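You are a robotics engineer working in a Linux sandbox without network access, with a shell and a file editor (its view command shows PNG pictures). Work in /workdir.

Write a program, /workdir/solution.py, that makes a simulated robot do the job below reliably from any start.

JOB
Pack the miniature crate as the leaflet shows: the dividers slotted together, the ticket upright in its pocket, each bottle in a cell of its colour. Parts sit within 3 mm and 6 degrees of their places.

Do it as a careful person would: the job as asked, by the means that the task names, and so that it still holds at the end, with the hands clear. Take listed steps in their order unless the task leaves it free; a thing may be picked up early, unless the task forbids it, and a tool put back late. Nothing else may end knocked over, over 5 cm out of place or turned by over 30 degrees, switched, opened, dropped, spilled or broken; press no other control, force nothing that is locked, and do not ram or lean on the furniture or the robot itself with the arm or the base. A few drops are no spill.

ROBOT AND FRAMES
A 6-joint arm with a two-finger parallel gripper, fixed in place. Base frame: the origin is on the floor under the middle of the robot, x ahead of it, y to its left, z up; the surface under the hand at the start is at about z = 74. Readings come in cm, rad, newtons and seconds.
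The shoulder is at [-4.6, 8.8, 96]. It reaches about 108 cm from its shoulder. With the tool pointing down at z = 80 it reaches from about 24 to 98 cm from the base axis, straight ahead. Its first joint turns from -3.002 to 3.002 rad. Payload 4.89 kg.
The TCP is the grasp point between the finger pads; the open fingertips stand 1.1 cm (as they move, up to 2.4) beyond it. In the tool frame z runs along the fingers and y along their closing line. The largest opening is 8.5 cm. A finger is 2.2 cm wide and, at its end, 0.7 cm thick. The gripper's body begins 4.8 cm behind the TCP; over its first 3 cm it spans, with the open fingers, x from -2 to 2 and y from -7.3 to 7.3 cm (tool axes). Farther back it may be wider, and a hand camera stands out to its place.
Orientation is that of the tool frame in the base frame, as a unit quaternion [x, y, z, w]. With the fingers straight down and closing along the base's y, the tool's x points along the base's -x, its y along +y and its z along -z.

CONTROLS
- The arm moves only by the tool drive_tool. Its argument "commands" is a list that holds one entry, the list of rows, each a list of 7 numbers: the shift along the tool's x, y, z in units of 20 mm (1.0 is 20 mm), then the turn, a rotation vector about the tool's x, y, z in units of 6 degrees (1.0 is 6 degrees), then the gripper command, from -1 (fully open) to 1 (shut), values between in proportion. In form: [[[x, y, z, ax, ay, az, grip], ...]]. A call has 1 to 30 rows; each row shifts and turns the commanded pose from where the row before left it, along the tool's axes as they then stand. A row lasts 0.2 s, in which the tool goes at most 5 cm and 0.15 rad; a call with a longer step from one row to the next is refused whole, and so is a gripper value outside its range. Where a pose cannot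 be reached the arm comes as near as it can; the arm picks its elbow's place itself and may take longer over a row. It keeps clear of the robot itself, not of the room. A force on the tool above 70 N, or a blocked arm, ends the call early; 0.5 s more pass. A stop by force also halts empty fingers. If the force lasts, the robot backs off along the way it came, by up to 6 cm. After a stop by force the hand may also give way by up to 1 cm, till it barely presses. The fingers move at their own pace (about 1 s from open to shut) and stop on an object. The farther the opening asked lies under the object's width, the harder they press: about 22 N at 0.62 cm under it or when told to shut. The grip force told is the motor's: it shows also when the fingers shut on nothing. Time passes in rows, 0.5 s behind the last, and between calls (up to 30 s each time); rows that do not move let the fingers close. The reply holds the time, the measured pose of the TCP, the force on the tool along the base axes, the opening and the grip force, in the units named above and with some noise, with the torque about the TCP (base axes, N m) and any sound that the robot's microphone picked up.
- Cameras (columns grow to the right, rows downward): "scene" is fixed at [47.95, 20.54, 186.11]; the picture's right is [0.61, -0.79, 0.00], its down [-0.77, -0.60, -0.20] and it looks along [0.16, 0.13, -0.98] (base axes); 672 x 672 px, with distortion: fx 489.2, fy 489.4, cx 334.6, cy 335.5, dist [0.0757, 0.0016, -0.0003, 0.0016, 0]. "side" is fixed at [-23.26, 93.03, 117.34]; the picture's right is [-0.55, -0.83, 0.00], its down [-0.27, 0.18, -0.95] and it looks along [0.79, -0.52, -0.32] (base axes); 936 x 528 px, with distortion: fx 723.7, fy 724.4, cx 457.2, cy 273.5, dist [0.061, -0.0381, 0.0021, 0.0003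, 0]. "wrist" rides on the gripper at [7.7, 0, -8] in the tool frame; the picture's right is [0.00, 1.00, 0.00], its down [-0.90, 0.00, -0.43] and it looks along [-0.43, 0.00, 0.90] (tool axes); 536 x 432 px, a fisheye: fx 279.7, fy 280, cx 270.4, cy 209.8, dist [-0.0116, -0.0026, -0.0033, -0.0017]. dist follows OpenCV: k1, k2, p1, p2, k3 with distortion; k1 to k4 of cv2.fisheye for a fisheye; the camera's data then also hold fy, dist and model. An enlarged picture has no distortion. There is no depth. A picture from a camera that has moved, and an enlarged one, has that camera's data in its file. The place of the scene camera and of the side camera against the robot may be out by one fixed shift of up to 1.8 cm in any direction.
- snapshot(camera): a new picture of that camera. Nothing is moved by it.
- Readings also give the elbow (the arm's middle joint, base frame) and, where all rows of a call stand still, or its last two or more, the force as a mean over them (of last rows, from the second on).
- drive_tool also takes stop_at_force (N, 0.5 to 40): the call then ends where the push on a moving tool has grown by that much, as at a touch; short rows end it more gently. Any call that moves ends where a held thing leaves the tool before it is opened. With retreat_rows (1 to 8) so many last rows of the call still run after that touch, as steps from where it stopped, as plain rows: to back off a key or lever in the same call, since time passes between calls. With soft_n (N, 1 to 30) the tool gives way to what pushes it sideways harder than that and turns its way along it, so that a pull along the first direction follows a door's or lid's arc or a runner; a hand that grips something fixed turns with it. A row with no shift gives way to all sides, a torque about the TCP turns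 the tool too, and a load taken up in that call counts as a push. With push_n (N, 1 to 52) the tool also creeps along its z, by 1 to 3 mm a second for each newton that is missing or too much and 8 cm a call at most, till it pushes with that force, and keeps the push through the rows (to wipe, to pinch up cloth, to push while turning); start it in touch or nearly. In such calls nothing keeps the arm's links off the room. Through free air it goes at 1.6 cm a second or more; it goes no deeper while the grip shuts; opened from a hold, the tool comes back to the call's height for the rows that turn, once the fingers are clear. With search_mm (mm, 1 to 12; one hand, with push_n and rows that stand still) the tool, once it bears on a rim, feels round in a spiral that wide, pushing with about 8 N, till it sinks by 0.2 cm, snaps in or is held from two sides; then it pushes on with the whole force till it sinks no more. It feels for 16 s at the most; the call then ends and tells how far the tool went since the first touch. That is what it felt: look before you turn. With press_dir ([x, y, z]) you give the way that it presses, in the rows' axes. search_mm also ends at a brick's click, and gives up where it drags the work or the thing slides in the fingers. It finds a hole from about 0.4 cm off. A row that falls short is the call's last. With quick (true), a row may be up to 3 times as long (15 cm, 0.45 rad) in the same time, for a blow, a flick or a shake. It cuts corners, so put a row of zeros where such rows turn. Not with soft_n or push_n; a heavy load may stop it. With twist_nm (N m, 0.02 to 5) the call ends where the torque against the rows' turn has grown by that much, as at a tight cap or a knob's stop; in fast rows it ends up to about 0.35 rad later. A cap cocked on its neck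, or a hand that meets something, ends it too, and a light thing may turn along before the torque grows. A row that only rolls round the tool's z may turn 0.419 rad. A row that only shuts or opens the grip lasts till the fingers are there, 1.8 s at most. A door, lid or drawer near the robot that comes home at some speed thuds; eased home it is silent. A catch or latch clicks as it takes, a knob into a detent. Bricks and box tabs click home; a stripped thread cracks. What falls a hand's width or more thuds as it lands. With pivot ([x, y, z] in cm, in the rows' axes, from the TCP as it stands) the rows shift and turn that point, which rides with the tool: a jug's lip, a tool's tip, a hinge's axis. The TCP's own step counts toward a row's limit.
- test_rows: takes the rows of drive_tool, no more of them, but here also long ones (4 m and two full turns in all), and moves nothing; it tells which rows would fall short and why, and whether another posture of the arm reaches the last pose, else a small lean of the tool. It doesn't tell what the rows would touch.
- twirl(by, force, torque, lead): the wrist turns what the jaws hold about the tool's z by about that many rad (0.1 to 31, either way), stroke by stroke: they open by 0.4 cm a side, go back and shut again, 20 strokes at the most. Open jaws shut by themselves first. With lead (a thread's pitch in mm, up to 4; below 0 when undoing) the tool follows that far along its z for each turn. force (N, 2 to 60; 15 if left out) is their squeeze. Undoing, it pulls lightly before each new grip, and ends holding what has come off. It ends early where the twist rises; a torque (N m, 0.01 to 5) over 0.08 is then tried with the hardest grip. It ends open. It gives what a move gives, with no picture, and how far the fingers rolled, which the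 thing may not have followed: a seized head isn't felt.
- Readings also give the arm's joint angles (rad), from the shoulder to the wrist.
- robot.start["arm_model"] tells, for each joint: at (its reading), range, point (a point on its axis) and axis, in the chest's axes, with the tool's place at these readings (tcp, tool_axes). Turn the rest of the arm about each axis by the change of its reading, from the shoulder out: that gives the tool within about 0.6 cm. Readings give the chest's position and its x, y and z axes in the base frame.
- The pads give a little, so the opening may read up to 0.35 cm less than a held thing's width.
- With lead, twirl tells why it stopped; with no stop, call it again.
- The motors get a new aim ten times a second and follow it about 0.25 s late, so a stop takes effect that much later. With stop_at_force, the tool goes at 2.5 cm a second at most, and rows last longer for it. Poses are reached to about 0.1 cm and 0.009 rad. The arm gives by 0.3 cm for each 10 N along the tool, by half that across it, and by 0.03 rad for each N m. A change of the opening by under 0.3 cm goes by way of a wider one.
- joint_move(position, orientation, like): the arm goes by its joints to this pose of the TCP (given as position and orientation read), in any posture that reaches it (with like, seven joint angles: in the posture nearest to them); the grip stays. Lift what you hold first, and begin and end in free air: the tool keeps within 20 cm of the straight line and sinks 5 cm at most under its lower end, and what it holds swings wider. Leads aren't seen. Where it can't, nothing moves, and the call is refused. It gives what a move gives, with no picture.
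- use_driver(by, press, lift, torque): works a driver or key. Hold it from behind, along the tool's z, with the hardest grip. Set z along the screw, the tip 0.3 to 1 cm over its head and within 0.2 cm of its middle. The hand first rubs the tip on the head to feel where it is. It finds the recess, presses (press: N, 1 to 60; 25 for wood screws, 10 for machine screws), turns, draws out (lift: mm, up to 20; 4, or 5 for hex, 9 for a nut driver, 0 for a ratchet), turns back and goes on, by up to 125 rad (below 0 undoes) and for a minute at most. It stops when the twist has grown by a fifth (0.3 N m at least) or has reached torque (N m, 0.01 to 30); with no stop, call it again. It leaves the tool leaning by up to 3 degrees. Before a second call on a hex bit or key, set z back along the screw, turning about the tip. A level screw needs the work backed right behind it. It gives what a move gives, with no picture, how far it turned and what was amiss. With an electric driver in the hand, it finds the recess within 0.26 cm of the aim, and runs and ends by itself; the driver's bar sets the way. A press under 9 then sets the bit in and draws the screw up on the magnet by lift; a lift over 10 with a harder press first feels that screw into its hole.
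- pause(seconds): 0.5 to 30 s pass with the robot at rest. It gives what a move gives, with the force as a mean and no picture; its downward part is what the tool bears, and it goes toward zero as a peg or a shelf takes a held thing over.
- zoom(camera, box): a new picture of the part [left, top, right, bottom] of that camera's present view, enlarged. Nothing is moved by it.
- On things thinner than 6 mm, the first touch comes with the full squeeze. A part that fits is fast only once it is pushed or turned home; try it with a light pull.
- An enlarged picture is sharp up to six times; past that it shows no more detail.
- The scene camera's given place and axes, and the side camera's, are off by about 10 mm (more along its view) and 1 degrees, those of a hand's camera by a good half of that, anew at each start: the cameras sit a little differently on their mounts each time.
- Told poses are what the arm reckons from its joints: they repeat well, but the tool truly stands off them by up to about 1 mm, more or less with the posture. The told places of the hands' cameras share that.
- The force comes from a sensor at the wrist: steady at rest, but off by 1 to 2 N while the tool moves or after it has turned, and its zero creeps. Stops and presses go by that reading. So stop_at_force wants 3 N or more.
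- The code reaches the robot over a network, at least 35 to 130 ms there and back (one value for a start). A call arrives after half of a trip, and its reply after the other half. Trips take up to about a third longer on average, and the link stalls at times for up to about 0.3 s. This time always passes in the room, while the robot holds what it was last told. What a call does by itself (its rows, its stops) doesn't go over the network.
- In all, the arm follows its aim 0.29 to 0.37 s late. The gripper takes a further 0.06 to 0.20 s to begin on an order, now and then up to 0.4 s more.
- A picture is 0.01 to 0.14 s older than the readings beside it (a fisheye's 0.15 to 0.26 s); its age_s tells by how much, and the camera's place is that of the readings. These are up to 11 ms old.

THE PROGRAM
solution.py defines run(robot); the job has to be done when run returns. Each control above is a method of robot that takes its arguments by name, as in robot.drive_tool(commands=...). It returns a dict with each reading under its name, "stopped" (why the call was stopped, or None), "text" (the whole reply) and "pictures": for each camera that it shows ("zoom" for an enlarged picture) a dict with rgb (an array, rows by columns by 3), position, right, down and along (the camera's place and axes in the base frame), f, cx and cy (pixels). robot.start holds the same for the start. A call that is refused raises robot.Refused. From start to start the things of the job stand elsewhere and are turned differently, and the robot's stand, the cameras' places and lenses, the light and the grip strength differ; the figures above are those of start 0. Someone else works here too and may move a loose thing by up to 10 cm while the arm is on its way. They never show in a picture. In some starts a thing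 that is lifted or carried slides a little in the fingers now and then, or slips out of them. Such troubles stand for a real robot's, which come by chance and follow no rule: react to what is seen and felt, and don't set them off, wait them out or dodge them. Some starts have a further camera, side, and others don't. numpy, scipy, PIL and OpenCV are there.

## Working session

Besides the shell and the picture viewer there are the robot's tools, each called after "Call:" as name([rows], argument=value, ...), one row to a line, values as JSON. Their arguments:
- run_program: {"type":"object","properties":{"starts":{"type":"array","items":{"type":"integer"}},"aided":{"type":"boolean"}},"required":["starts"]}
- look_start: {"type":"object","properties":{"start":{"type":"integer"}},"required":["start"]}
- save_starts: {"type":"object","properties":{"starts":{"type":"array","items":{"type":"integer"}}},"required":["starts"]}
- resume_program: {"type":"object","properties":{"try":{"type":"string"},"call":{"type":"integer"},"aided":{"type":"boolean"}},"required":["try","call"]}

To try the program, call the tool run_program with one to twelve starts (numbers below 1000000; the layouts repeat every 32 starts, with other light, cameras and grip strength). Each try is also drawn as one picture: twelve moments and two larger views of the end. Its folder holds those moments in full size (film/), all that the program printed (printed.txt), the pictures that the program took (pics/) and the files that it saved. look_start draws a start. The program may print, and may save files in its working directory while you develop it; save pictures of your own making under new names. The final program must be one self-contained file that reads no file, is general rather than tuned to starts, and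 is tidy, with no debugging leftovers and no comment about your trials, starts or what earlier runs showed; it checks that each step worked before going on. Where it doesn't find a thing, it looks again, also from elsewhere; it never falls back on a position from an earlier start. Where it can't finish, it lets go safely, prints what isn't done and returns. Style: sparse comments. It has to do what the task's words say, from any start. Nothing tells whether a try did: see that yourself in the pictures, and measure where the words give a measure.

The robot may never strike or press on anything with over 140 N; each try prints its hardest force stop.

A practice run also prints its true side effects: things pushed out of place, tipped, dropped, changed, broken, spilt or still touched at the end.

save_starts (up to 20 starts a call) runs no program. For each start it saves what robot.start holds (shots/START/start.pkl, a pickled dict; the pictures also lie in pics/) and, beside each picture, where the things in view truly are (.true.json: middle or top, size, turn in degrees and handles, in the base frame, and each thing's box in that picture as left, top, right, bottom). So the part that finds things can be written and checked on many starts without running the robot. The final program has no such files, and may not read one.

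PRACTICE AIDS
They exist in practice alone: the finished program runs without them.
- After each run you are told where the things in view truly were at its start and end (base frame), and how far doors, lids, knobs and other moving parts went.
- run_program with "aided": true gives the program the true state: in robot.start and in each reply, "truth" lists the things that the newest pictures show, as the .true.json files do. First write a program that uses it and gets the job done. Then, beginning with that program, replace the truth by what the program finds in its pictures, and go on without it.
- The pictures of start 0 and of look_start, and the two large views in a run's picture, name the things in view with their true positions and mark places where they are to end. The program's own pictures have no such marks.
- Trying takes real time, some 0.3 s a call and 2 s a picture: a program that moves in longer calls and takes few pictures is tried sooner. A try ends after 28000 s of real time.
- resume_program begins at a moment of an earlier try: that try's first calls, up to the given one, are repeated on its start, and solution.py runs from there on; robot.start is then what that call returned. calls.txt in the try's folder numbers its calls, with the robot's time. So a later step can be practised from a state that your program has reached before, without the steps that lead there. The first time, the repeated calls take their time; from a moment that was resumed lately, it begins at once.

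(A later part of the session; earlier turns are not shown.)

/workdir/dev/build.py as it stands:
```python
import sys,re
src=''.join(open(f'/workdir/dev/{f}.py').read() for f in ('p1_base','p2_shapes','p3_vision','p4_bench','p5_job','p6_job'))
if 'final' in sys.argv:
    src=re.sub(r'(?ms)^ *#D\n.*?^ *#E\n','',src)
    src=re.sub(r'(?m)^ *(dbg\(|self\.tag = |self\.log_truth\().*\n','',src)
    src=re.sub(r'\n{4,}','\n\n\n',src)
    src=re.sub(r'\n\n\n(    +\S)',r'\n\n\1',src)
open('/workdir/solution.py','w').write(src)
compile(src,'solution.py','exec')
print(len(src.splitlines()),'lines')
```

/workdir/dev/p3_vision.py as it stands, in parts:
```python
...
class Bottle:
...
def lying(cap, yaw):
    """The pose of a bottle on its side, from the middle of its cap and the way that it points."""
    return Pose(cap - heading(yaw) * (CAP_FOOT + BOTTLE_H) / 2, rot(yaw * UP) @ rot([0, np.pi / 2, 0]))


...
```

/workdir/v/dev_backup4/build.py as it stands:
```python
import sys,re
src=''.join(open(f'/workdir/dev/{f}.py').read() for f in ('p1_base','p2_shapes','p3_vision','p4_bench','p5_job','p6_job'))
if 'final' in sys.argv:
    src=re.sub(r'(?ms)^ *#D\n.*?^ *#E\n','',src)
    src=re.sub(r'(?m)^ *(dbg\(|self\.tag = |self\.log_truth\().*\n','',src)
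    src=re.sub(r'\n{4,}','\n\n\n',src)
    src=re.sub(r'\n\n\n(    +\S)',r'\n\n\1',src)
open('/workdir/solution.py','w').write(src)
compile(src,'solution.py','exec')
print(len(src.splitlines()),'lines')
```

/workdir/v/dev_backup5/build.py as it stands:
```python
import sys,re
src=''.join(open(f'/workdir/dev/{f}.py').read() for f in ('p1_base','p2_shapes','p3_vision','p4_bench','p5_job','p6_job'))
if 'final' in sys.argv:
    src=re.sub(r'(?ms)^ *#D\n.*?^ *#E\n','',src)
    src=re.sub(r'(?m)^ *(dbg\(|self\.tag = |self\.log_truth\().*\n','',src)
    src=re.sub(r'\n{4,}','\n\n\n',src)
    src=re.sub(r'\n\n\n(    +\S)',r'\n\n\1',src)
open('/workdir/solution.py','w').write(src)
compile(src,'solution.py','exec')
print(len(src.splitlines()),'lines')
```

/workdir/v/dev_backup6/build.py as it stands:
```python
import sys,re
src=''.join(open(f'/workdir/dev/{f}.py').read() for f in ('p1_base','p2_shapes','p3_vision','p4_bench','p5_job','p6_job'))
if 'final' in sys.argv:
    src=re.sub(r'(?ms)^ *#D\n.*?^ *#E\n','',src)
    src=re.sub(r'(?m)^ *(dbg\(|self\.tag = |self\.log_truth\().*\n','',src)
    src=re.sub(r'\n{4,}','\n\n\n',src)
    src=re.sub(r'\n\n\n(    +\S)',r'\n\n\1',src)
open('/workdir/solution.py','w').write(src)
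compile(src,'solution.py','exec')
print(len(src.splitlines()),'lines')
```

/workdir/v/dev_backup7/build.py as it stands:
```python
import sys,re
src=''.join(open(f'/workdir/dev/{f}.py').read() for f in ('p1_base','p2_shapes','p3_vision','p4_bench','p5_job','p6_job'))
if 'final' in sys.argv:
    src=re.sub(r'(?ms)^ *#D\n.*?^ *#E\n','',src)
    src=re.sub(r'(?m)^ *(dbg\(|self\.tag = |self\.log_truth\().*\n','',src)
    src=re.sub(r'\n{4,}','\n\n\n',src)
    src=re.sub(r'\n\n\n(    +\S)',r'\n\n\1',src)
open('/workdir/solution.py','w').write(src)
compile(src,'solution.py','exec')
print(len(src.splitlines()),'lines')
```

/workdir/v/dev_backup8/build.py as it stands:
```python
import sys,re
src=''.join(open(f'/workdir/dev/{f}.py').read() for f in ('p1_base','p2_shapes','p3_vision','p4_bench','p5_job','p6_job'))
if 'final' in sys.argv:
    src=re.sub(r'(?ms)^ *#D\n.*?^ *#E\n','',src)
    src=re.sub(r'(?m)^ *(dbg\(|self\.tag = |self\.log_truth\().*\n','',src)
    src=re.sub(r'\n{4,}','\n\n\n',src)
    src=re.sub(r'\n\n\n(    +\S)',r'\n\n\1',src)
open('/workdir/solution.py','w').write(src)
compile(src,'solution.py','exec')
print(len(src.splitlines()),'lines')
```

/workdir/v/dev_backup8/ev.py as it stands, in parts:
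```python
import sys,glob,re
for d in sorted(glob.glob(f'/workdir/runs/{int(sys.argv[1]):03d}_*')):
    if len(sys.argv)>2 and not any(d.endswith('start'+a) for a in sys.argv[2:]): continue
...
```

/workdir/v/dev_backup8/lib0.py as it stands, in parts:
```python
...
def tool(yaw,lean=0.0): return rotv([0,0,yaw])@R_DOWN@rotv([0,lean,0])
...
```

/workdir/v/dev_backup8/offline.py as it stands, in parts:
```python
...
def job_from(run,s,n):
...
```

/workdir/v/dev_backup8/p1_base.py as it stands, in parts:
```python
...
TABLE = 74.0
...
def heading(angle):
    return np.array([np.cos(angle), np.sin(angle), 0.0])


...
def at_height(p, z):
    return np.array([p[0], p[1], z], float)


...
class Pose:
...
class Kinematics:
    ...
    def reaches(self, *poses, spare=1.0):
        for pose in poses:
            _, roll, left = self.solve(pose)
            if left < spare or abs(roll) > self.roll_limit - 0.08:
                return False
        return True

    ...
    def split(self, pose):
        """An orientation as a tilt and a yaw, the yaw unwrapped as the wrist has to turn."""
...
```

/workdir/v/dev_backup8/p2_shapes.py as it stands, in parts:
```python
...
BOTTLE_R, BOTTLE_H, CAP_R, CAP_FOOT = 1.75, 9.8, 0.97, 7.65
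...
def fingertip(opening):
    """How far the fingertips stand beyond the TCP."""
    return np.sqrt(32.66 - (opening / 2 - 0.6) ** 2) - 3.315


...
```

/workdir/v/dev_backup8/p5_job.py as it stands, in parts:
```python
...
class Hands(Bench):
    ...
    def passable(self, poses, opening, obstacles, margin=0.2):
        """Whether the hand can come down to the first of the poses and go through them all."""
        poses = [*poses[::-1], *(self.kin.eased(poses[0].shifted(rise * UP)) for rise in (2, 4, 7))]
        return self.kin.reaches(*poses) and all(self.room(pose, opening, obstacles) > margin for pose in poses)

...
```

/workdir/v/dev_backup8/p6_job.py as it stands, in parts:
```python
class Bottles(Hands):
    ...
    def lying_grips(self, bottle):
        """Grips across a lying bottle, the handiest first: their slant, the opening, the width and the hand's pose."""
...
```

```bash
cd /workdir/dev; cat ev.py; python3 ev.py 40 | grep -v "slide round" | cut -c1-220; grep -E "^(NOTE|MISHAP)" /workdir/runs/040_*/log.txt /workdir/runs/040_*/*/log.txt 2>/dev/null | sed 's#/workdir/runs/##' | cut -c1-170
```

```text
import sys,glob,re
for d in sorted(glob.glob(f'/workdir/runs/{int(sys.argv[1]):03d}_*')):
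    if len(sys.argv)>2 and not any(d.endswith('start'+a) for a in sys.argv[2:]): continue
    print('==',d); L=open(d+'/log.txt').read().split('\n'); last=None; catches=0; t=0
    for i,l in enumerate(L):
        m=re.search(r' t ([\d.]+)',l)
        if m: t=m[1]
        if l.startswith('   feel'):
            f=re.findall(r'\[([^\]]*)\]',l)
            if float(f[1].split()[2])>=2.4: catches+=1
        m=re.search(r'HELD (.*?) \[([^\]]*)\] tilt (\d+)',l)
        if m and (l.startswith('move') or l.startswith('fingers')):
            p=[float(x) for x in m[2].split()]
            if l.startswith('fingers'): last=(p,t)
            elif last and max(abs(a-b) for a,b in zip(p,last[0]))>0.3: print(i,' slide',m[1],last[0],'->',p,'tilt',m[3],'t',last[1],t); last=(p,t)
        if l.startswith('gap'):
            g=float(l.split()[1])
            if catches or abs(g)>0.3: print(i,' gap %.2f catches %d'%(g,catches))
            catches=0
        if re.match('MISHAP|NOT SEATED|CAP NOT|NOTE',l): print(i,l[:150],'t',t)
        m=re.search(r'F \[([^\]]*)\]',l)
        if m and max(abs(float(x)) for x in m[1].split()[:3])>12: print(i,' force',l[:120])
        m=re.search(r'moved \[([^\]]*)\]',l)
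        if m and max(abs(float(x)) for x in m[1].split())>1.5: print(i,l[:120])
    print('  end t',t)
== /workdir/runs/040_start110
342  slide batch ticket [1.53, -0.01, 3.58] -> [1.38, -0.06, 4.3] tilt 7 t 300.3 306.6
397  gap 1.04 catches 3
399  gap 0.96 catches 0
457 MISHAP it slipped out of the fingers call 249 t 416.1
463 NOTE strays 0 0 t 419.9
  end t 694.1
== /workdir/runs/040_start111
365  slide batch ticket [1.4, -0.04, 3.56] -> [0.25, -0.02, 15.52] tilt 0 t 317.4 321.4
366 MISHAP it slipped out of the fingers call 200 t 321.4
388 NOTE found ticket [ -1.  -10.    3.9] slope 90.0 roll -0.0 t 341.1
  end t 717.5
== /workdir/runs/040_start128
233  slide short divider [-0.09, -0.02, 2.44] -> [-0.01, -0.02, 2.78] tilt 0 t 206.6 212.9
276  gap 0.43 catches 0
447  slide long divider [8.15, -0.1, 17.73] -> [2.0, -2.0, 15.11] tilt 0 t 420.6 422.8
448  slide long divider [2.0, -2.0, 15.11] -> [1.98, -2.02, 11.71] tilt 0 t 422.8 426.4
449  slide long divider [1.98, -2.02, 11.71] -> [2.04, -1.99, 7.15] tilt 0 t 426.4 429.3
486 MISHAP it slipped out of the fingers call 272 t 471.3
492 NOTE strays 0 0 t 474.6
521 MISHAP the white bottle is not where it was call 292 t 505.2
574 MISHAP it slipped out of the fingers call 325 t 571.5
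580 NOTE strays 0 0 t 576.3
594 MISHAP it slipped out of the fingers call 335 t 587.8
600 NOTE strays 0 0 t 591.5
609 NOTE stand up 45.0 5.2 roll 0.0 t 596.3
612  force move [95.46 23.17 88.41] miss [ 0.   -0.02  0.07] [ 0.003 -0.002 -0.   ] F [  4.1  -0.2 -14.4  93.  -55.    7. ] w 8.49 
613  force move [95.46 23.17 80.29] miss [ 0.03 -0.01 -0.  ] [ 0.003 -0.002 -0.   ] F [  4.   -0.3 -14.3  93.  -54.    6. ] w 5.2 0
655 MISHAP it slipped out of the fingers call 372 t 666.0
661 NOTE strays 0 0 t 670.2
  end t 793.1
== /workdir/runs/040_start129
  end t 675.5
== /workdir/runs/040_start130
117  slide long divider [-0.19, -0.06, 2.48] -> [-1.93, -0.23, 14.67] tilt 0 t 97.4 101.4
118 MISHAP it slipped out of the fingers call 70 t 101.4
140 NOTE found long divider [0.  6.  3.6] slope 90.0 roll 0.0 t 117.2
545 MISHAP it slipped out of the fingers call 303 t 525.2
552 NOTE strays 0 0 t 529.6
677 MISHAP the white bottle is not where it was call 388 t 698.0
  end t 737.8
== /workdir/runs/040_start131
291  slide short divider [0.11, -0.09, 2.4] -> [2.42, -2.18, 13.98] tilt 45 t 246.8 250.9
292 MISHAP it slipped out of the fingers call 158 t 250.9
315 NOTE found short divider [ 0.  -8.   4.2] slope 46.0 roll -0.0 t 270.9
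319 NOTE hook t 270.9
326  slide short divider [-5.12, -2.0, 1.92] -> [-5.1, -0.05, 3.18] tilt 44 t 282.9 285.6
332 NOTE regrip -0.08 t 295.8
470 MISHAP it slipped out of the fingers call 254 t 422.9
476 NOTE strays 0 0 t 426.3
  end t 719.3
== /workdir/runs/040_start132
123  slide long divider [-0.41, -0.03, 2.53] -> [-0.62, 0.03, 3.03] tilt 0 t 101.2 108.4
160  gap 0.50 catches 1
243  slide short divider [-0.15, -0.03, 2.4] -> [-0.12, -0.05, 2.89] tilt 1 t 207.9 209.6
288  gap 0.53 catches 0
595 MISHAP the red bottle is not where it was call 343 t 577.0
  end t 671.1
== /workdir/runs/040_start133
  end t 669.4
040_start110/log.txt:MISHAP it slipped out of the fingers call 249
040_start110/log.txt:NOTE strays 0 0
040_start111/log.txt:MISHAP it slipped out of the fingers call 200
040_start111/log.txt:NOTE found ticket [ -1.  -10.    3.9] slope 90.0 roll -0.0
040_start128/log.txt:MISHAP it slipped out of the fingers call 272
040_start128/log.txt:NOTE strays 0 0
040_start128/log.txt:MISHAP the white bottle is not where it was call 292
040_start128/log.txt:MISHAP it slipped out of the fingers call 325
040_start128/log.txt:NOTE strays 0 0
040_start128/log.txt:MISHAP it slipped out of the fingers call 335
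040_start128/log.txt:NOTE strays 0 0
040_start128/log.txt:NOTE stand up 45.0 5.2 roll 0.0
040_start128/log.txt:MISHAP it slipped out of the fingers call 372
040_start128/log.txt:NOTE strays 0 0
040_start130/log.txt:MISHAP it slipped out of the fingers call 70
040_start130/log.txt:NOTE found long divider [0.  6.  3.6] slope 90.0 roll 0.0
040_start130/log.txt:MISHAP it slipped out of the fingers call 303
040_start130/log.txt:NOTE strays 0 0
040_start130/log.txt:MISHAP the white bottle is not where it was call 388
040_start131/log.txt:MISHAP it slipped out of the fingers call 158
040_start131/log.txt:NOTE found short divider [ 0.  -8.   4.2] slope 46.0 roll -0.0
040_start131/log.txt:NOTE hook
040_start131/log.txt:NOTE regrip -0.08
040_start131/log.txt:MISHAP it slipped out of the fingers call 254
040_start131/log.txt:NOTE strays 0 0
040_start132/log.txt:MISHAP the red bottle is not where it was call 343
```

```bash
cd /workdir/runs/040_start128; sed -n '560,632p' log.txt | cut -c1-250
```

```text
move [56.15 50.62 88.34] miss [-0.    0.01  0.1 ] [-0.007  0.001  0.005] F [ 0.  -0.2 -0.9  1.  -1.  -2. ] w 2.71 0.0 t 558.6   
move [56.15 50.62 91.34] miss [-0.02  0.02  0.13] [-0.001 -0.003  0.005] F [-0.1 -0.2 -0.2 -3.   9.   0. ] w 6.05 0.1 t 559.9   
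  pic 60 wrist bottle placed call 319
    truth round red miniature [56.3, 50.6, 79.3] off [ 0.15  0.01 -0.  ] yaw -141.0 tilt 0
route 0 3.0
move [81.26 18.16 89.67] miss [0.06 0.05 0.08] [-0.001  0.004 -0.003] F [ 0.3  0.1 -1.3 -9.  -2.  -1. ] w 6.05 0.0 t 563.7   
  pic 61 wrist bottle hover call 321
bottles seen 1 known 5 packed 7
fit 0.68 [-0.03 -0.1   0.    0.    0.    0.  ] 0.71 moved [-0.8 -0.3  0. ]
    truth round blue miniature [80.5, 17.8, 78.9] off [ 0.07 -0.05  0.  ] yaw -119.0 tilt 0
move [80.43 17.85 87.69] miss [0.02 0.03 0.  ] [-0.001  0.004 -0.003] F [ 0.1 -0.1 -0.9  1.   1.   0. ] w 3.63 0.1 t 565.2   
move [80.43 17.85 84.09] miss [0.06 0.03 0.05] [-0.002 -0.001  0.003] F [-0.1  0.   0.4  1.   1.  -3. ] w 3.61 0.0 t 567.6  6 
fingers 0 -> 1.96 25.8 F [-0.1  0.2  0.4 -4.   2.  -3. ] t 569.2   HELD round blue miniature [0.06 0.05 5.24] tilt 0 z [74.0, 83.8]
route 0 3.0
move [59.08 47.73 96.94] miss [ 21.33 -29.87  -0.57] [0.003 0.001 0.524] F [-0.1  0.1  0.5 -1.   1.   2. ] w 0.0 19.8 t 571.5 stopped in row 9: the held thing left the tool; the commanded pose is    HELD round blue miniature [ 0.05  0.5  17.47] tilt 
MISHAP it slipped out of the fingers call 325
move [80.41 17.86 96.37] miss [ 0.01  0.   -0.01] [0. 0. 0.] F [ 0.1 -0.3 -0.2  4.   3.   0. ] w 0.0 19.9 t 572.5    HELD round blue miniature [ 0.04  0.51 17.46] tilt 0 z [74.0, 83.8]
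route 0 3.0
move [50.5  56.27 89.98] miss [-0.01  0.02 -0.09] [ 0.002 -0.003 -0.002] F [ -0.6   1.   -0.5 -11.  -10.   -3. ] w 8.49 0.1 t 576.3   
  pic 62 wrist stray call 328
crate refit [ 0.018  0.033  0.     0.     0.    -0.   ] 0.9 120
NOTE strays 0 0
  pic 63 scene survey call 329
bottles seen 5 known 5 packed 7
route 0 3.0
move [73.61 52.4  89.67] miss [ 0.06 -0.05 -0.  ] [0.001 0.002 0.005] F [-0.2  0.4 -0.7 -6.  -1.  -2. ] w 6.0 0.1 t 579.8   
  pic 64 wrist bottle hover call 331
bottles seen 1 known 5 packed 7
fit 0.83 [ 0.05 -0.07  0.    0.    0.    0.  ] 0.67 moved [-0.2 -0.5  0. ]
    truth round blue miniature [73.4, 51.8, 78.9] off [ 0.03 -0.14  0.  ] yaw 0.0 tilt 0
move [73.37 51.94 87.69] miss [-0.01  0.    0.  ] [ 0.001  0.002 -0.004] F [ 0.1  0.3 -0.4 -7.   4.  -1. ] w 3.61 0.1 t 581.5   
move [73.37 51.94 84.09] miss [ 0.01 -0.02  0.01] [ 0.001  0.002 -0.004] F [ -0.8   0.3   0.   -2.  -13.    1. ] w 3.61 0.1 t 583.9  6 
fingers 0 -> 1.96 26.2 F [ -0.6   0.1   0.3   3.  -12.    1. ] t 585.2   HELD round blue miniature [0.11 0.05 5.21] tilt 0 z [74.0, 83.8]
route 0 3.0
move [59.07 47.68 96.91] miss [13.64  4.05 -0.1 ] [-0.005 -0.006 -0.503] F [ -0.4   0.    1.7   1.  -10.   -2. ] w 0.0 21.1 t 587.8 stopped in row 10: the held thing left the tool; the commanded pose is   HELD round red miniature [-3.95 10.05 17.56] 
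MISHAP it slipped out of the fingers call 335
move [72.71 51.73 96.81] miss [0.11 0.02 0.01] [-0.001  0.003 -0.003] F [ -1.    0.7  -0.4  -7.  -15.    0. ] w 0.0 21.2 t 588.8    HELD round red miniature [-4.07 10.13 17.57] tilt 0 z [74.4, 84.2]
route 0 3.0
move [50.54 56.28 89.98] miss [ 0.01 -0.    0.05] [ 0.002 -0.003 -0.001] F [ -0.7   0.8   0.2  -3.  -16.    0. ] w 8.49 0.1 t 591.5   
  pic 65 wrist stray call 338
crate refit [-0.025  0.012  0.     0.     0.     0.   ] 0.91 121
NOTE strays 0 0
  pic 66 scene survey call 339
bottles seen 5 known 5 packed 7
route 0 3.0
move [95.14 30.22 89.38] miss [-0.04  0.    0.09] [ 0.001  0.004 -0.   ] F [ -0.6   1.2  -1.3 -19.  -22.   -6. ] w 8.49 0.0 t 596.3   
  pic 67 wrist bottle hover call 341
bottles seen 1 known 5 packed 7
fit 0.8 [ 0.    0.02 -0.02  0.    0.    0.  ] 0.64 moved [-0.8 -0.8  0. ]
    truth round blue miniature [96.0, 23.7, 75.8] off [0.13 0.04 0.05] yaw -40.0 tilt 90
NOTE stand up 45.0 5.2 roll 0.0
route 0 3.0
move [95.28 26.81 89.76] miss [0.01 0.07 0.06] [0.002 0.001 0.001] F [  1.3   0.7  -6.2  -2.  -22.  -16. ] w 8.49 0.1 t 600.9   
move [95.46 23.17 88.41] miss [ 0.   -0.02  0.07] [ 0.003 -0.002 -0.   ] F [  4.1  -0.2 -14.4  93.  -55.    7. ] w 8.49 0.1 t 605.1   
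move [95.46 23.17 80.29] miss [ 0.03 -0.01 -0.  ] [ 0.003 -0.002 -0.   ] F [  4.   -0.3 -14.3  93.  -54.    6. ] w 5.2 0.1 t 607.2   
move [95.46 23.17 76.69] miss [ 0.01 -0.02 -0.  ] [ 0.003 -0.002 -0.   ] F [ 0.5  0.1  0.8 -6.  10.   5. ] w 5.2 0.0 t 609.6  6 
fingers 0 -> 3.47 25.4 F [ 0.2  0.   0.4 -5.   2.  -1. ] t 611.2   HELD round blue miniature [-0.22 -0.03  1.21] tilt 90 z [73.3, 78.2]
move [95.46 23.17 89.51] miss [-0.03 -0.01 -0.01] [-0.001 -0.001 -0.003] F [ 0.4  0.7 -0.7 -7.   1.  -5. ] w 3.47 26.1 t 614.2    HELD round blue miniature [-0.2   0.01  1.21] tilt 90 z [86.1, 91.0]
  pic 68 scene bottle hover call 348
route 0 3.0
move [43.5  42.16 93.66] miss [ 0.05  0.13 -0.14] [-0.003  0.001  0.004] F [-2.8  4.3  5.2  5.   5.  -4. ] w 3.47 25.9 t 619.6    HELD round blue miniature [-0.09 -0.03  1.25] tilt 0 z [87.8, 97.6]
move [43.5  42.16 82.55] miss [ 0.06 -0.01 -0.04] [-0.    -0.     0.006] F [-2.9  4.   5.5 10.   5.  -2. ] w 3.47 25.6 t 622.4    HELD round blue miniature [-0.07 -0.01  1.22] tilt 0 z [76.8, 86.6]
move [43.5  42.16 78.35] miss [0.07 0.09 1.38] [ 0.004 -0.004  0.002] F [ 0.1  0.2  0.2  2.  -3.   1. ] w 3.47 26.3 t 626.5 stopped in row 17: the force on the tool changed by as much as was ask 5  HELD round blue miniature [-0.1  -0.08  1.28] tilt 0
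fingers 4.87 -> 4.88 0.1 F [ 0.2  0.2 -0.5 -5.   2.  -5. ] t 627.9  
move [41.52 44.17 82.56] miss [ 0.04  0.07 -0.04] [ 0.004 -0.004  0.002] F [ 0.2  0.  -0.6 -4.  -3.  -1. ] w 4.88 0.1 t 629.7   
route 0 2.86
move [44.16 41.47 89.67] miss [0.05 0.1  0.03] [-0.002 -0.003  0.002] F [ 1.5 -1.2 -4.1 16.  29.  -3. ] w 5.96 0.1 t 633.3   
  pic 69 wrist bottle hover call 355
bottles seen 1 known 5 packed 7
fit 0.8 [-0.03  0.08  0.    0.    0.    0.  ] 0.83 moved [-0.   0.2  0. ]
    truth round blue miniature [44.2, 41.5, 78.9] off [ 0.05 -0.13  0.  ] yaw -7.0 tilt 0
move [44.15 41.63 87.69] miss [ 0.05 -0.02 -0.04] [ 0.007 -0.     0.002] F [ 1.3 -1.3 -3.6 15.  24.  -3. ] w 3.56 0.1 t 634.9   
move [44.15 41.63 84.09] miss [-0.03  0.05 -0.02] [-0.002 -0.003 -0.007] F [ 0.  -0.5 -0.7  9.   0.   0. ] w 3.56 0.0 t 637.3  6 
```

View /workdir/runs/040_start128/film.png

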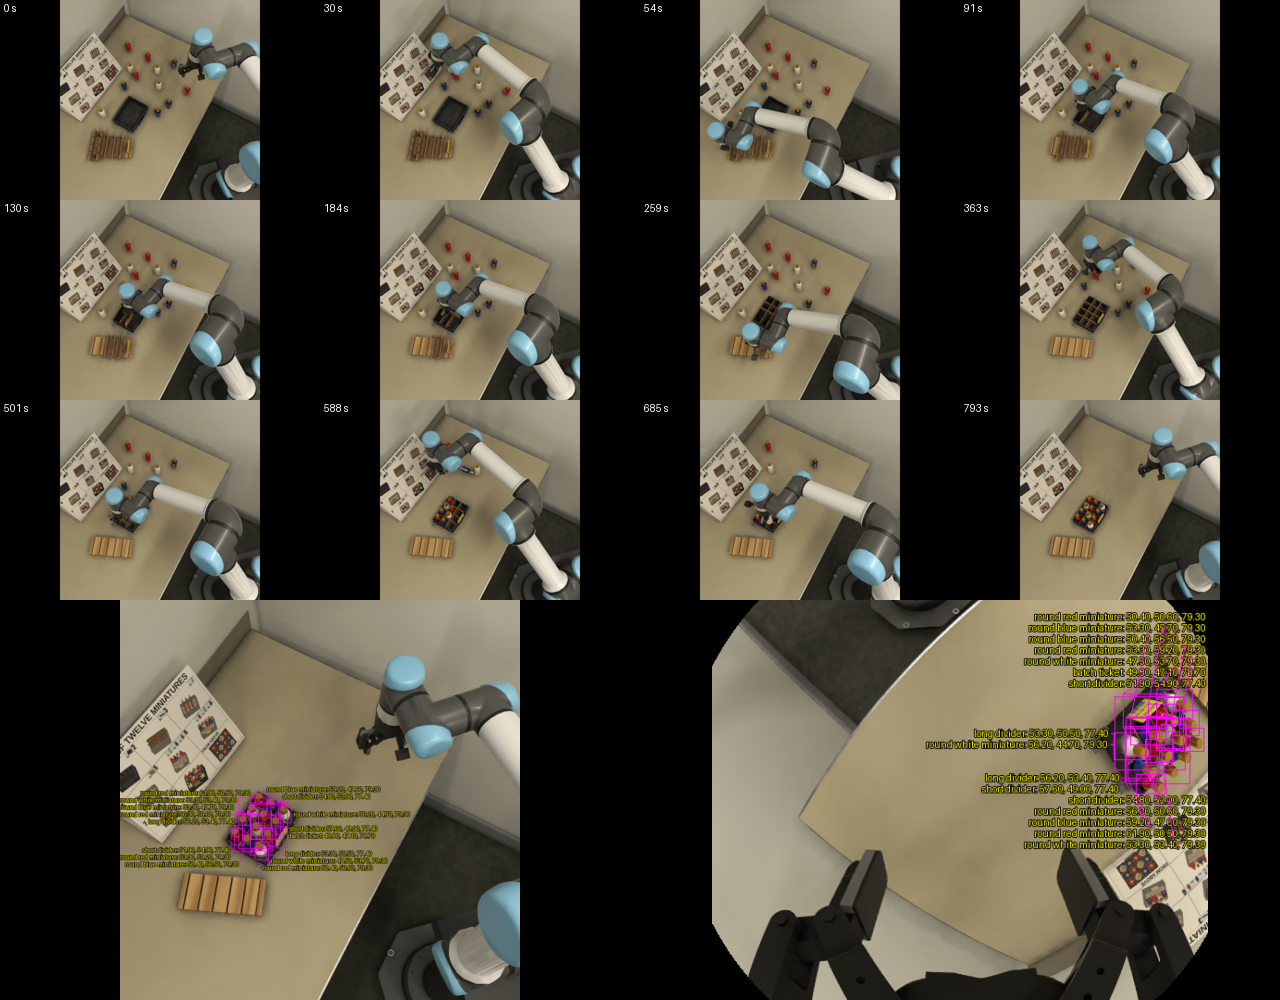

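```bash
cd /workdir/dev; cat > t_reach.py <<'EOF'
from offline import *
job=job_from(40,128,67)
print('foot',job.kin.foot, job.kin.upper+job.kin.fore, job.kin.hand, job.kin.knuckle, job.kin.side)
obst=np.zeros((0,3))+[[0,0,-50]]
for R in (92,96,100,103,106,109,112,115,118):
    row=[]
    for phi in np.radians(np.arange(0,360,30)):
        mid=at_height(job.kin.foot+R*heading(0.3),TABLE+BOTTLE_R)
        b=Bottle('red',lying(mid+heading(0.3+phi)*3.8,0.3+phi))
        s=next((np.degrees(sl).round() for sl,op,w,g in job.lying_grips(b) if job.passable([g],op,obst,0.05)),None)
        row.append('  - ' if s is None else '%4d'%s)
    lean=next((l for l in range(0,90,3) if job.kin.reaches(Pose(at_height(job.kin.foot+R*heading(0.3),TABLE+2)-fingertip(0)*tool(0.3,np.radians(l))[:,2],tool(0.3,np.radians(l))),spare=0.5)),None)
    print(R,' '.join(row),'tip lean',lean)
EOF
python3 t_reach.py
python3 - <<'EOF'
# how far did naturally or artificially dropped bottles travel?
import glob,re,numpy as np
for f in sorted(glob.glob('/workdir/runs/0*/log.txt')):
    if int(f.split('/')[3][:3]) not in (24,25,27,28,29,38,40): continue
    L=open(f).read().split('\n'); last=None
    for l in L:
        m=re.search(r'truth round (\w+) miniature \[([^\]]*)\].*tilt (\d+)',l)
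        if m and int(m[3])>45:
            p=np.array([float(x) for x in m[2].split(',')])
            print(f.split('/')[3],m[1],p,'R %.0f'%np.hypot(*p[:2]))
EOF
```

```text
foot [ 5.99e+00 -1.00e-02  9.60e+01] 81.69822413010593 24.208022709751727 10.000036374193767 13.398355535712673
92    0    0    0   45   45   45   45   45   45   45    0    0 tip lean 3
96  -15  -15  -15   30   45   45   45   45   45   30  -30  -15 tip lean 9
100  -15  -30  -45   15   45   45   45   45   45   15  -15  -30 tip lean 21
103  -30  -30  -30   -    45   45   45   45   45   -    -   -30 tip lean 27
106  -30  -45   -    -    -    45   45   45   -    -    -   -45 tip lean 39
109  -45   -    -    -    -    45   45   45   -    -    -    -  tip lean None
112   -    -    -    -    -    -    -    -    -    -    -    -  tip lean None
115   -    -    -    -    -    -    -    -    -    -    -    -  tip lean None
118   -    -    -    -    -    -    -    -    -    -    -    -  tip lean None
029_start78 red [54.3 49.8 75.8] R 74
029_start79 blue [34.1 33.6 75.8] R 48
029_start97 red [45.5 51.2 82.1] R 68
029_start98 blue [59.9 49.8 75.8] R 78
038_start102 blue [36.9 62.4 75.7] R 72
038_start108 white [71.7 39.5 75.8] R 82
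040_start128 blue [96.  23.7 75.8] R 99
```

View /workdir/start0/pics/000_scene.png

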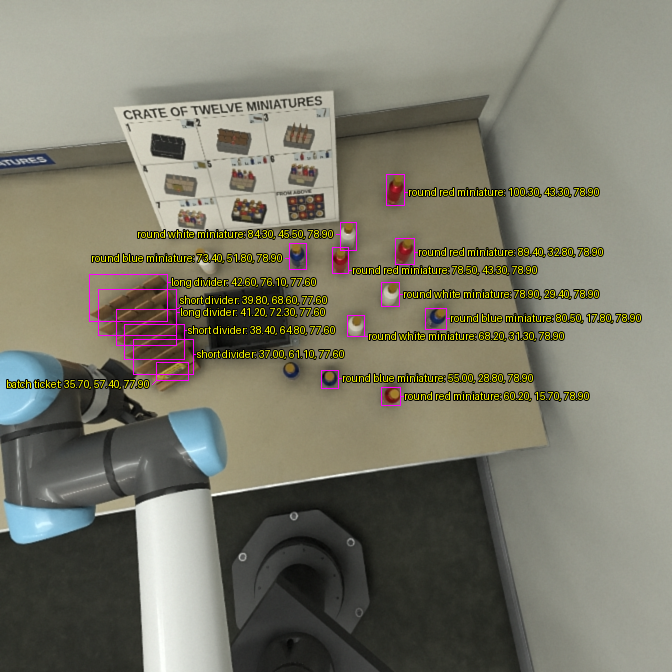

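```bash
cd /workdir/dev; cp -r /workdir/dev /workdir/v/dev_backup9; python3 build.py final; cd /workdir; grep -nE "dbg|truth|pickle|open\(|#D|#E|\.tag|debug|NOTE" solution.py; awk '{l=length($0); if(l>120)a++; if(l>130)b++; if(l>140)c++} END{print a,b,c}' solution.py; python3 - <<'EOF'
import ast,collections,re
src=open('/workdir/solution.py').read(); t=ast.parse(src)
loads=collections.Counter(); attrs_load=collections.Counter(); attrs_store=collections.Counter()
for n in ast.walk(t):
    if isinstance(n,ast.Name) and isinstance(n.ctx,ast.Load): loads[n.id]+=1
    if isinstance(n,ast.Attribute): (attrs_load if isinstance(n.ctx,ast.Load) else attrs_store)[n.attr]+=1
print('attrs never read',[a for a in attrs_store if not attrs_load[a]])
for n in ast.walk(t):
    if isinstance(n,(ast.FunctionDef,ast.ClassDef)) and not loads[n.name] and not attrs_load[n.name] and not n.name.startswith('__'): print('unused def',n.name)
    if isinstance(n,ast.FunctionDef):
        st={x.id for x in ast.walk(n) if isinstance(x,ast.Name) and isinstance(x.ctx,ast.Store)}|{a.arg for a in n.args.args}
        ld={x.id for x in ast.walk(n) if isinstance(x,ast.Name) and isinstance(x.ctx,ast.Load)}
        u=st-ld-{'_','self'}
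        if u: print('unused local',n.name,u)
for n in t.body:
    if isinstance(n,ast.Assign):
        for x in ast.walk(n):
            if isinstance(x,ast.Name) and isinstance(x.ctx,ast.Store) and not loads[x.id]: print('unused global',x.id)
print(len(re.findall(r'(?m)^\s*#',src)),'comment lines;',src.count('"""')//2,'docstrings')
EOF
grep -n "score" solution.py | grep -i bottle; grep -n "source\|\.marks\|\.shift\b" solution.py
```

```text
1801 lines
43 21 4
attrs never read ['reply', 'score']
unused local in_sight {'tint', 'pose'}
unused local crate_edges {'tint'}
unused local read_leaflet {'count'}
unused local colourful_patch {'count'}
unused def run
10 comment lines; 90 docstrings
866:        (score, colour), pose = max(((judge_bottle(view, pose), pose) for pose in trials), key=lambda t: t[0][0])
868:            bottles.append(Bottle(colour, pose, score))
353:        self.marks, self.blank = (box(np.r_[x, -np.array(x)], (0,), -span(*depths, 0.2)) for x in (marks, blank))
594:        self.support, self.marks = 0.0, []
619:            self.marks = np.concatenate([mark[1] for mark in marks])[close]
620:        self.pose, self.shift, self.error = pose.nudged(x[:6]), x[:6], x[6:]
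778:    if fit.support < 0.45 or len(fit.marks) < 25:
782:    pose = min(ways, key=lambda pose: level(pose(plate.marks)) / level(pose(plate.blank)) - 0.4 * (pose.R[2, 2] > 0.85))
888:        self.load = self.held = self.source = self.dropped = None
1127:        self.load, self.held, self.source = thing, held, thing.pose
1180:        self.lower_onto(self.source)
1182:        thing.pose = self.source
1508:            self.held = self.held.nudged(fit.shift * [1, 1, 0, 1, 0, 1])
1510:        return abs(fit.shift[0]) < 0.45
1578:        return shows > 0.7 and fit.support > 0.3 and abs(fit.shift[2]) < 0.35 and abs(fit.shift[4]) < 0.05
```

```bash
cd /workdir/dev; for f in p1_base p2_shapes p3_vision p4_bench p5_job p6_job; do awk -v f=$f 'length($0)>125 && $0 !~ /^ *(dbg\(|self\.log_truth)/ {print f":"NR": "$0}' $f.py; done
```

```text
p1_base:136:         balls = self.foot + np.r_[np.linspace(wrist - 2 * link, corner, 4), np.linspace(corner + 2 * normal, corner - 15 * normal, 5)]
p1_base:328:     known = ('clock', 'position', 'orientation', 'wrist_', 'width', 'finger_force', 'joint', 'elbow', 'chest', 'mean force', 'stopped')
p1_base:335:         out += ' HELD %s %s tilt %s z %s' % (t['name'], np.round((np.array(t['centre']) - reply['position']) @ R, 2), t['tilt'], t['foot_top_z'])
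p2_shapes:35:                       for turn, out in ((0, height / 2), (np.pi, height / 2), (np.pi / 2, a), (-np.pi / 2, a))[:2 + 2 * (length < height)]]
p3_vision:32:             if cv2.contourArea(rim) > 2.05 * cv2.minEnclosingCircle(rim)[1] ** 2 and beside[rim[:, 0, 1], rim[:, 0, 0]].mean() >= share:
p3_vision:60:                     | (level[..., 0] > 0.97) & (level[..., 1] > 0.88) & (cool < 0.02) | (g > 0.4) & (cool < -0.07) & (warm < 0.07))
p3_vision:335:     cells = box(span(0.5, plate.length - 0.5, 1.1) - plate.length / 2, (0,), span(0.5, plate.height - 0.5, 1.1) - plate.height / 2)
p3_vision:350:     x = random.uniform([-10, -10, 0.2, 0, -0.15, 0], [10, 10, 7, np.pi, 0.15, np.pi], (12000, 6)) + np.r_[centre[:2], TABLE, 0, 0, 0]
p3_vision:353:         trials = x + step * random.normal(size=(40, count, 6)) * [1, 1, 0.7, 0.15, 0.08, 0.25] * (np.arange(40) > 0)[:, None, None]
p3_vision:357:     fits = [Fit(views, [(plate.corners - plate.middle, plate.tint)], Pose(rough.p, rough.R @ edge.R), np.array([1, 1, 1, 0.3, 0.1, 0.1]),
p3_vision:358:                 (0.7, 0.5, 0.3, 0.15, 0.1), lambda view, pose, points, tint: ~hidden(view, points, known)) for edge in plate.edges[::2]]
p3_vision:364:     level = lambda points: np.nan_to_num([sample(view.tint(plate.tint), view.project(points)).mean() for view in views]).mean()
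p4_bench:16:                       Part(SHORT, 2, PITCH, 0, np.pi / 2), Part(SHORT, 1, -PITCH, 0, np.pi / 2), Part(TICKET, 0, 0, POCKET_Y)]
p4_bench:61:                     tool=(self.arm.pose.p, self.arm.pose.R), width=self.arm.width, truth=self.truth, tag=getattr(self, 'tag', ''),
p4_bench:62:                     crate=pr(self.crate), rack=pr(self.rack), leaflet=pr(self.leaflet), held=pr(self.held), call=self.robot.calls,
p4_bench:63:                     parts=[(p.place, pr(p.pose)) for p in self.parts], bottles=[(b.colour, pr(b.pose)) for b in self.bottles], packed={k: b.colour for k, b in self.packed.items()})
p4_bench:186:         for x, y, z, lean in ((4, 7, 31, 0.15), (14, 5, 30, 0.2), (-8, 5, 30, 0.2), (0, -6, 26, 0.6), (25, -20, 36, 0.6), (-25, -20, 36, 0.6)):
p5_job:50:         """A pose for the held thing, from the first choice of poses that fits a bare spot of the table with room for the hand."""
p5_job:53:         spots = sorted(self.front(box(span(-24, 24, 3), span(-21, 9, 3), (0,))), key=lambda spot: flat_distance(spot, self.front([0, -15, 0])))
p5_job:140:         options = itertools.product(np.radians([0, 15, 30, 38, 45, 52]), (0, -end, end), (0, -0.3, 0.3), (2.1, 1.6), (0, np.pi))
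p5_job:190:         turns = [rot([-np.pi / 2, 0, 0]) @ tool(flip + crosswise * np.pi / 2, lean) for lean in (-PINCH_LEAN, PINCH_LEAN) for flip in (0, np.pi)]
p5_job:198:                                                      (self.rack, (LONG.length / 2, RACK_HALF[1])), (self.crate, CRATE_HALF)], range(4)):
p5_job:231:             arm.move(arm.aim.shifted((fingertip(opening) - fingertip(plate.narrow)) * grasp.R[:, 2] - 0.06 * UP), rest=1, free=False)
p5_job:273:         in_the_way = lambda shift: (abs(local - shift @ pose.R) < [plate.length / 2 + 0.2, 0.65, plate.height / 2 + 0.2]).all(1).sum()
p5_job:322:         for (cost, grip), seat, tilt in itertools.product(self.plate_grips(part.plate), seats, (0, 0.07, -0.07, 0.14, -0.14, 0.24, -0.24)):
p5_job:329:             if min(self.room(part.pose * tilted, 2.0, obstacles), self.room(self.crate * seat * grip, 1.2, obstacles)) > 0.12:
p5_job:342:         fit = Fit([view], showing, part.pose, np.array([1.0, 0.6, 0.03, 0.02, 0, 0.04]), (1.0, 0.8, 0.6, 0.3, 0.15), in_sight)
p5_job:385:         place = self.free_place(1.0, [standing(0, 0, plate.height, yaw) for yaw in self.crate.yaw + np.arange(8) * np.pi / 4])
p5_job:406:         end = min(((pose * self.held)([side * plate.length / 2, 0, -plate.height]) for side in (-1, 1)), key=lambda p: flat_distance(p, eye))
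p6_job:66:         for roll, slant, play, (along, radius), flip in itertools.product((0, 0.25, -0.25, 0.45, -0.45), slants, (1.7, 0.7), spots, (0, 1)):
p6_job:71:                 yield slant, 2 * radius + play, 2 * radius, Pose(bottle.pose([0, 0, along]) - (fingertip(2 * radius) - depth) * R[:, 2], R)
p6_job:180:         self.packed = {cell: bottle for cell, bottle in self.packed.items() if any(cap_shows(view, bottle.pose) for view in views)}
p6_job:186:         return names + [f"the bottle in row {cell // 4 + 1}, place {cell % 4 + 1}" for cell in range(12) if cell not in self.packed]
```

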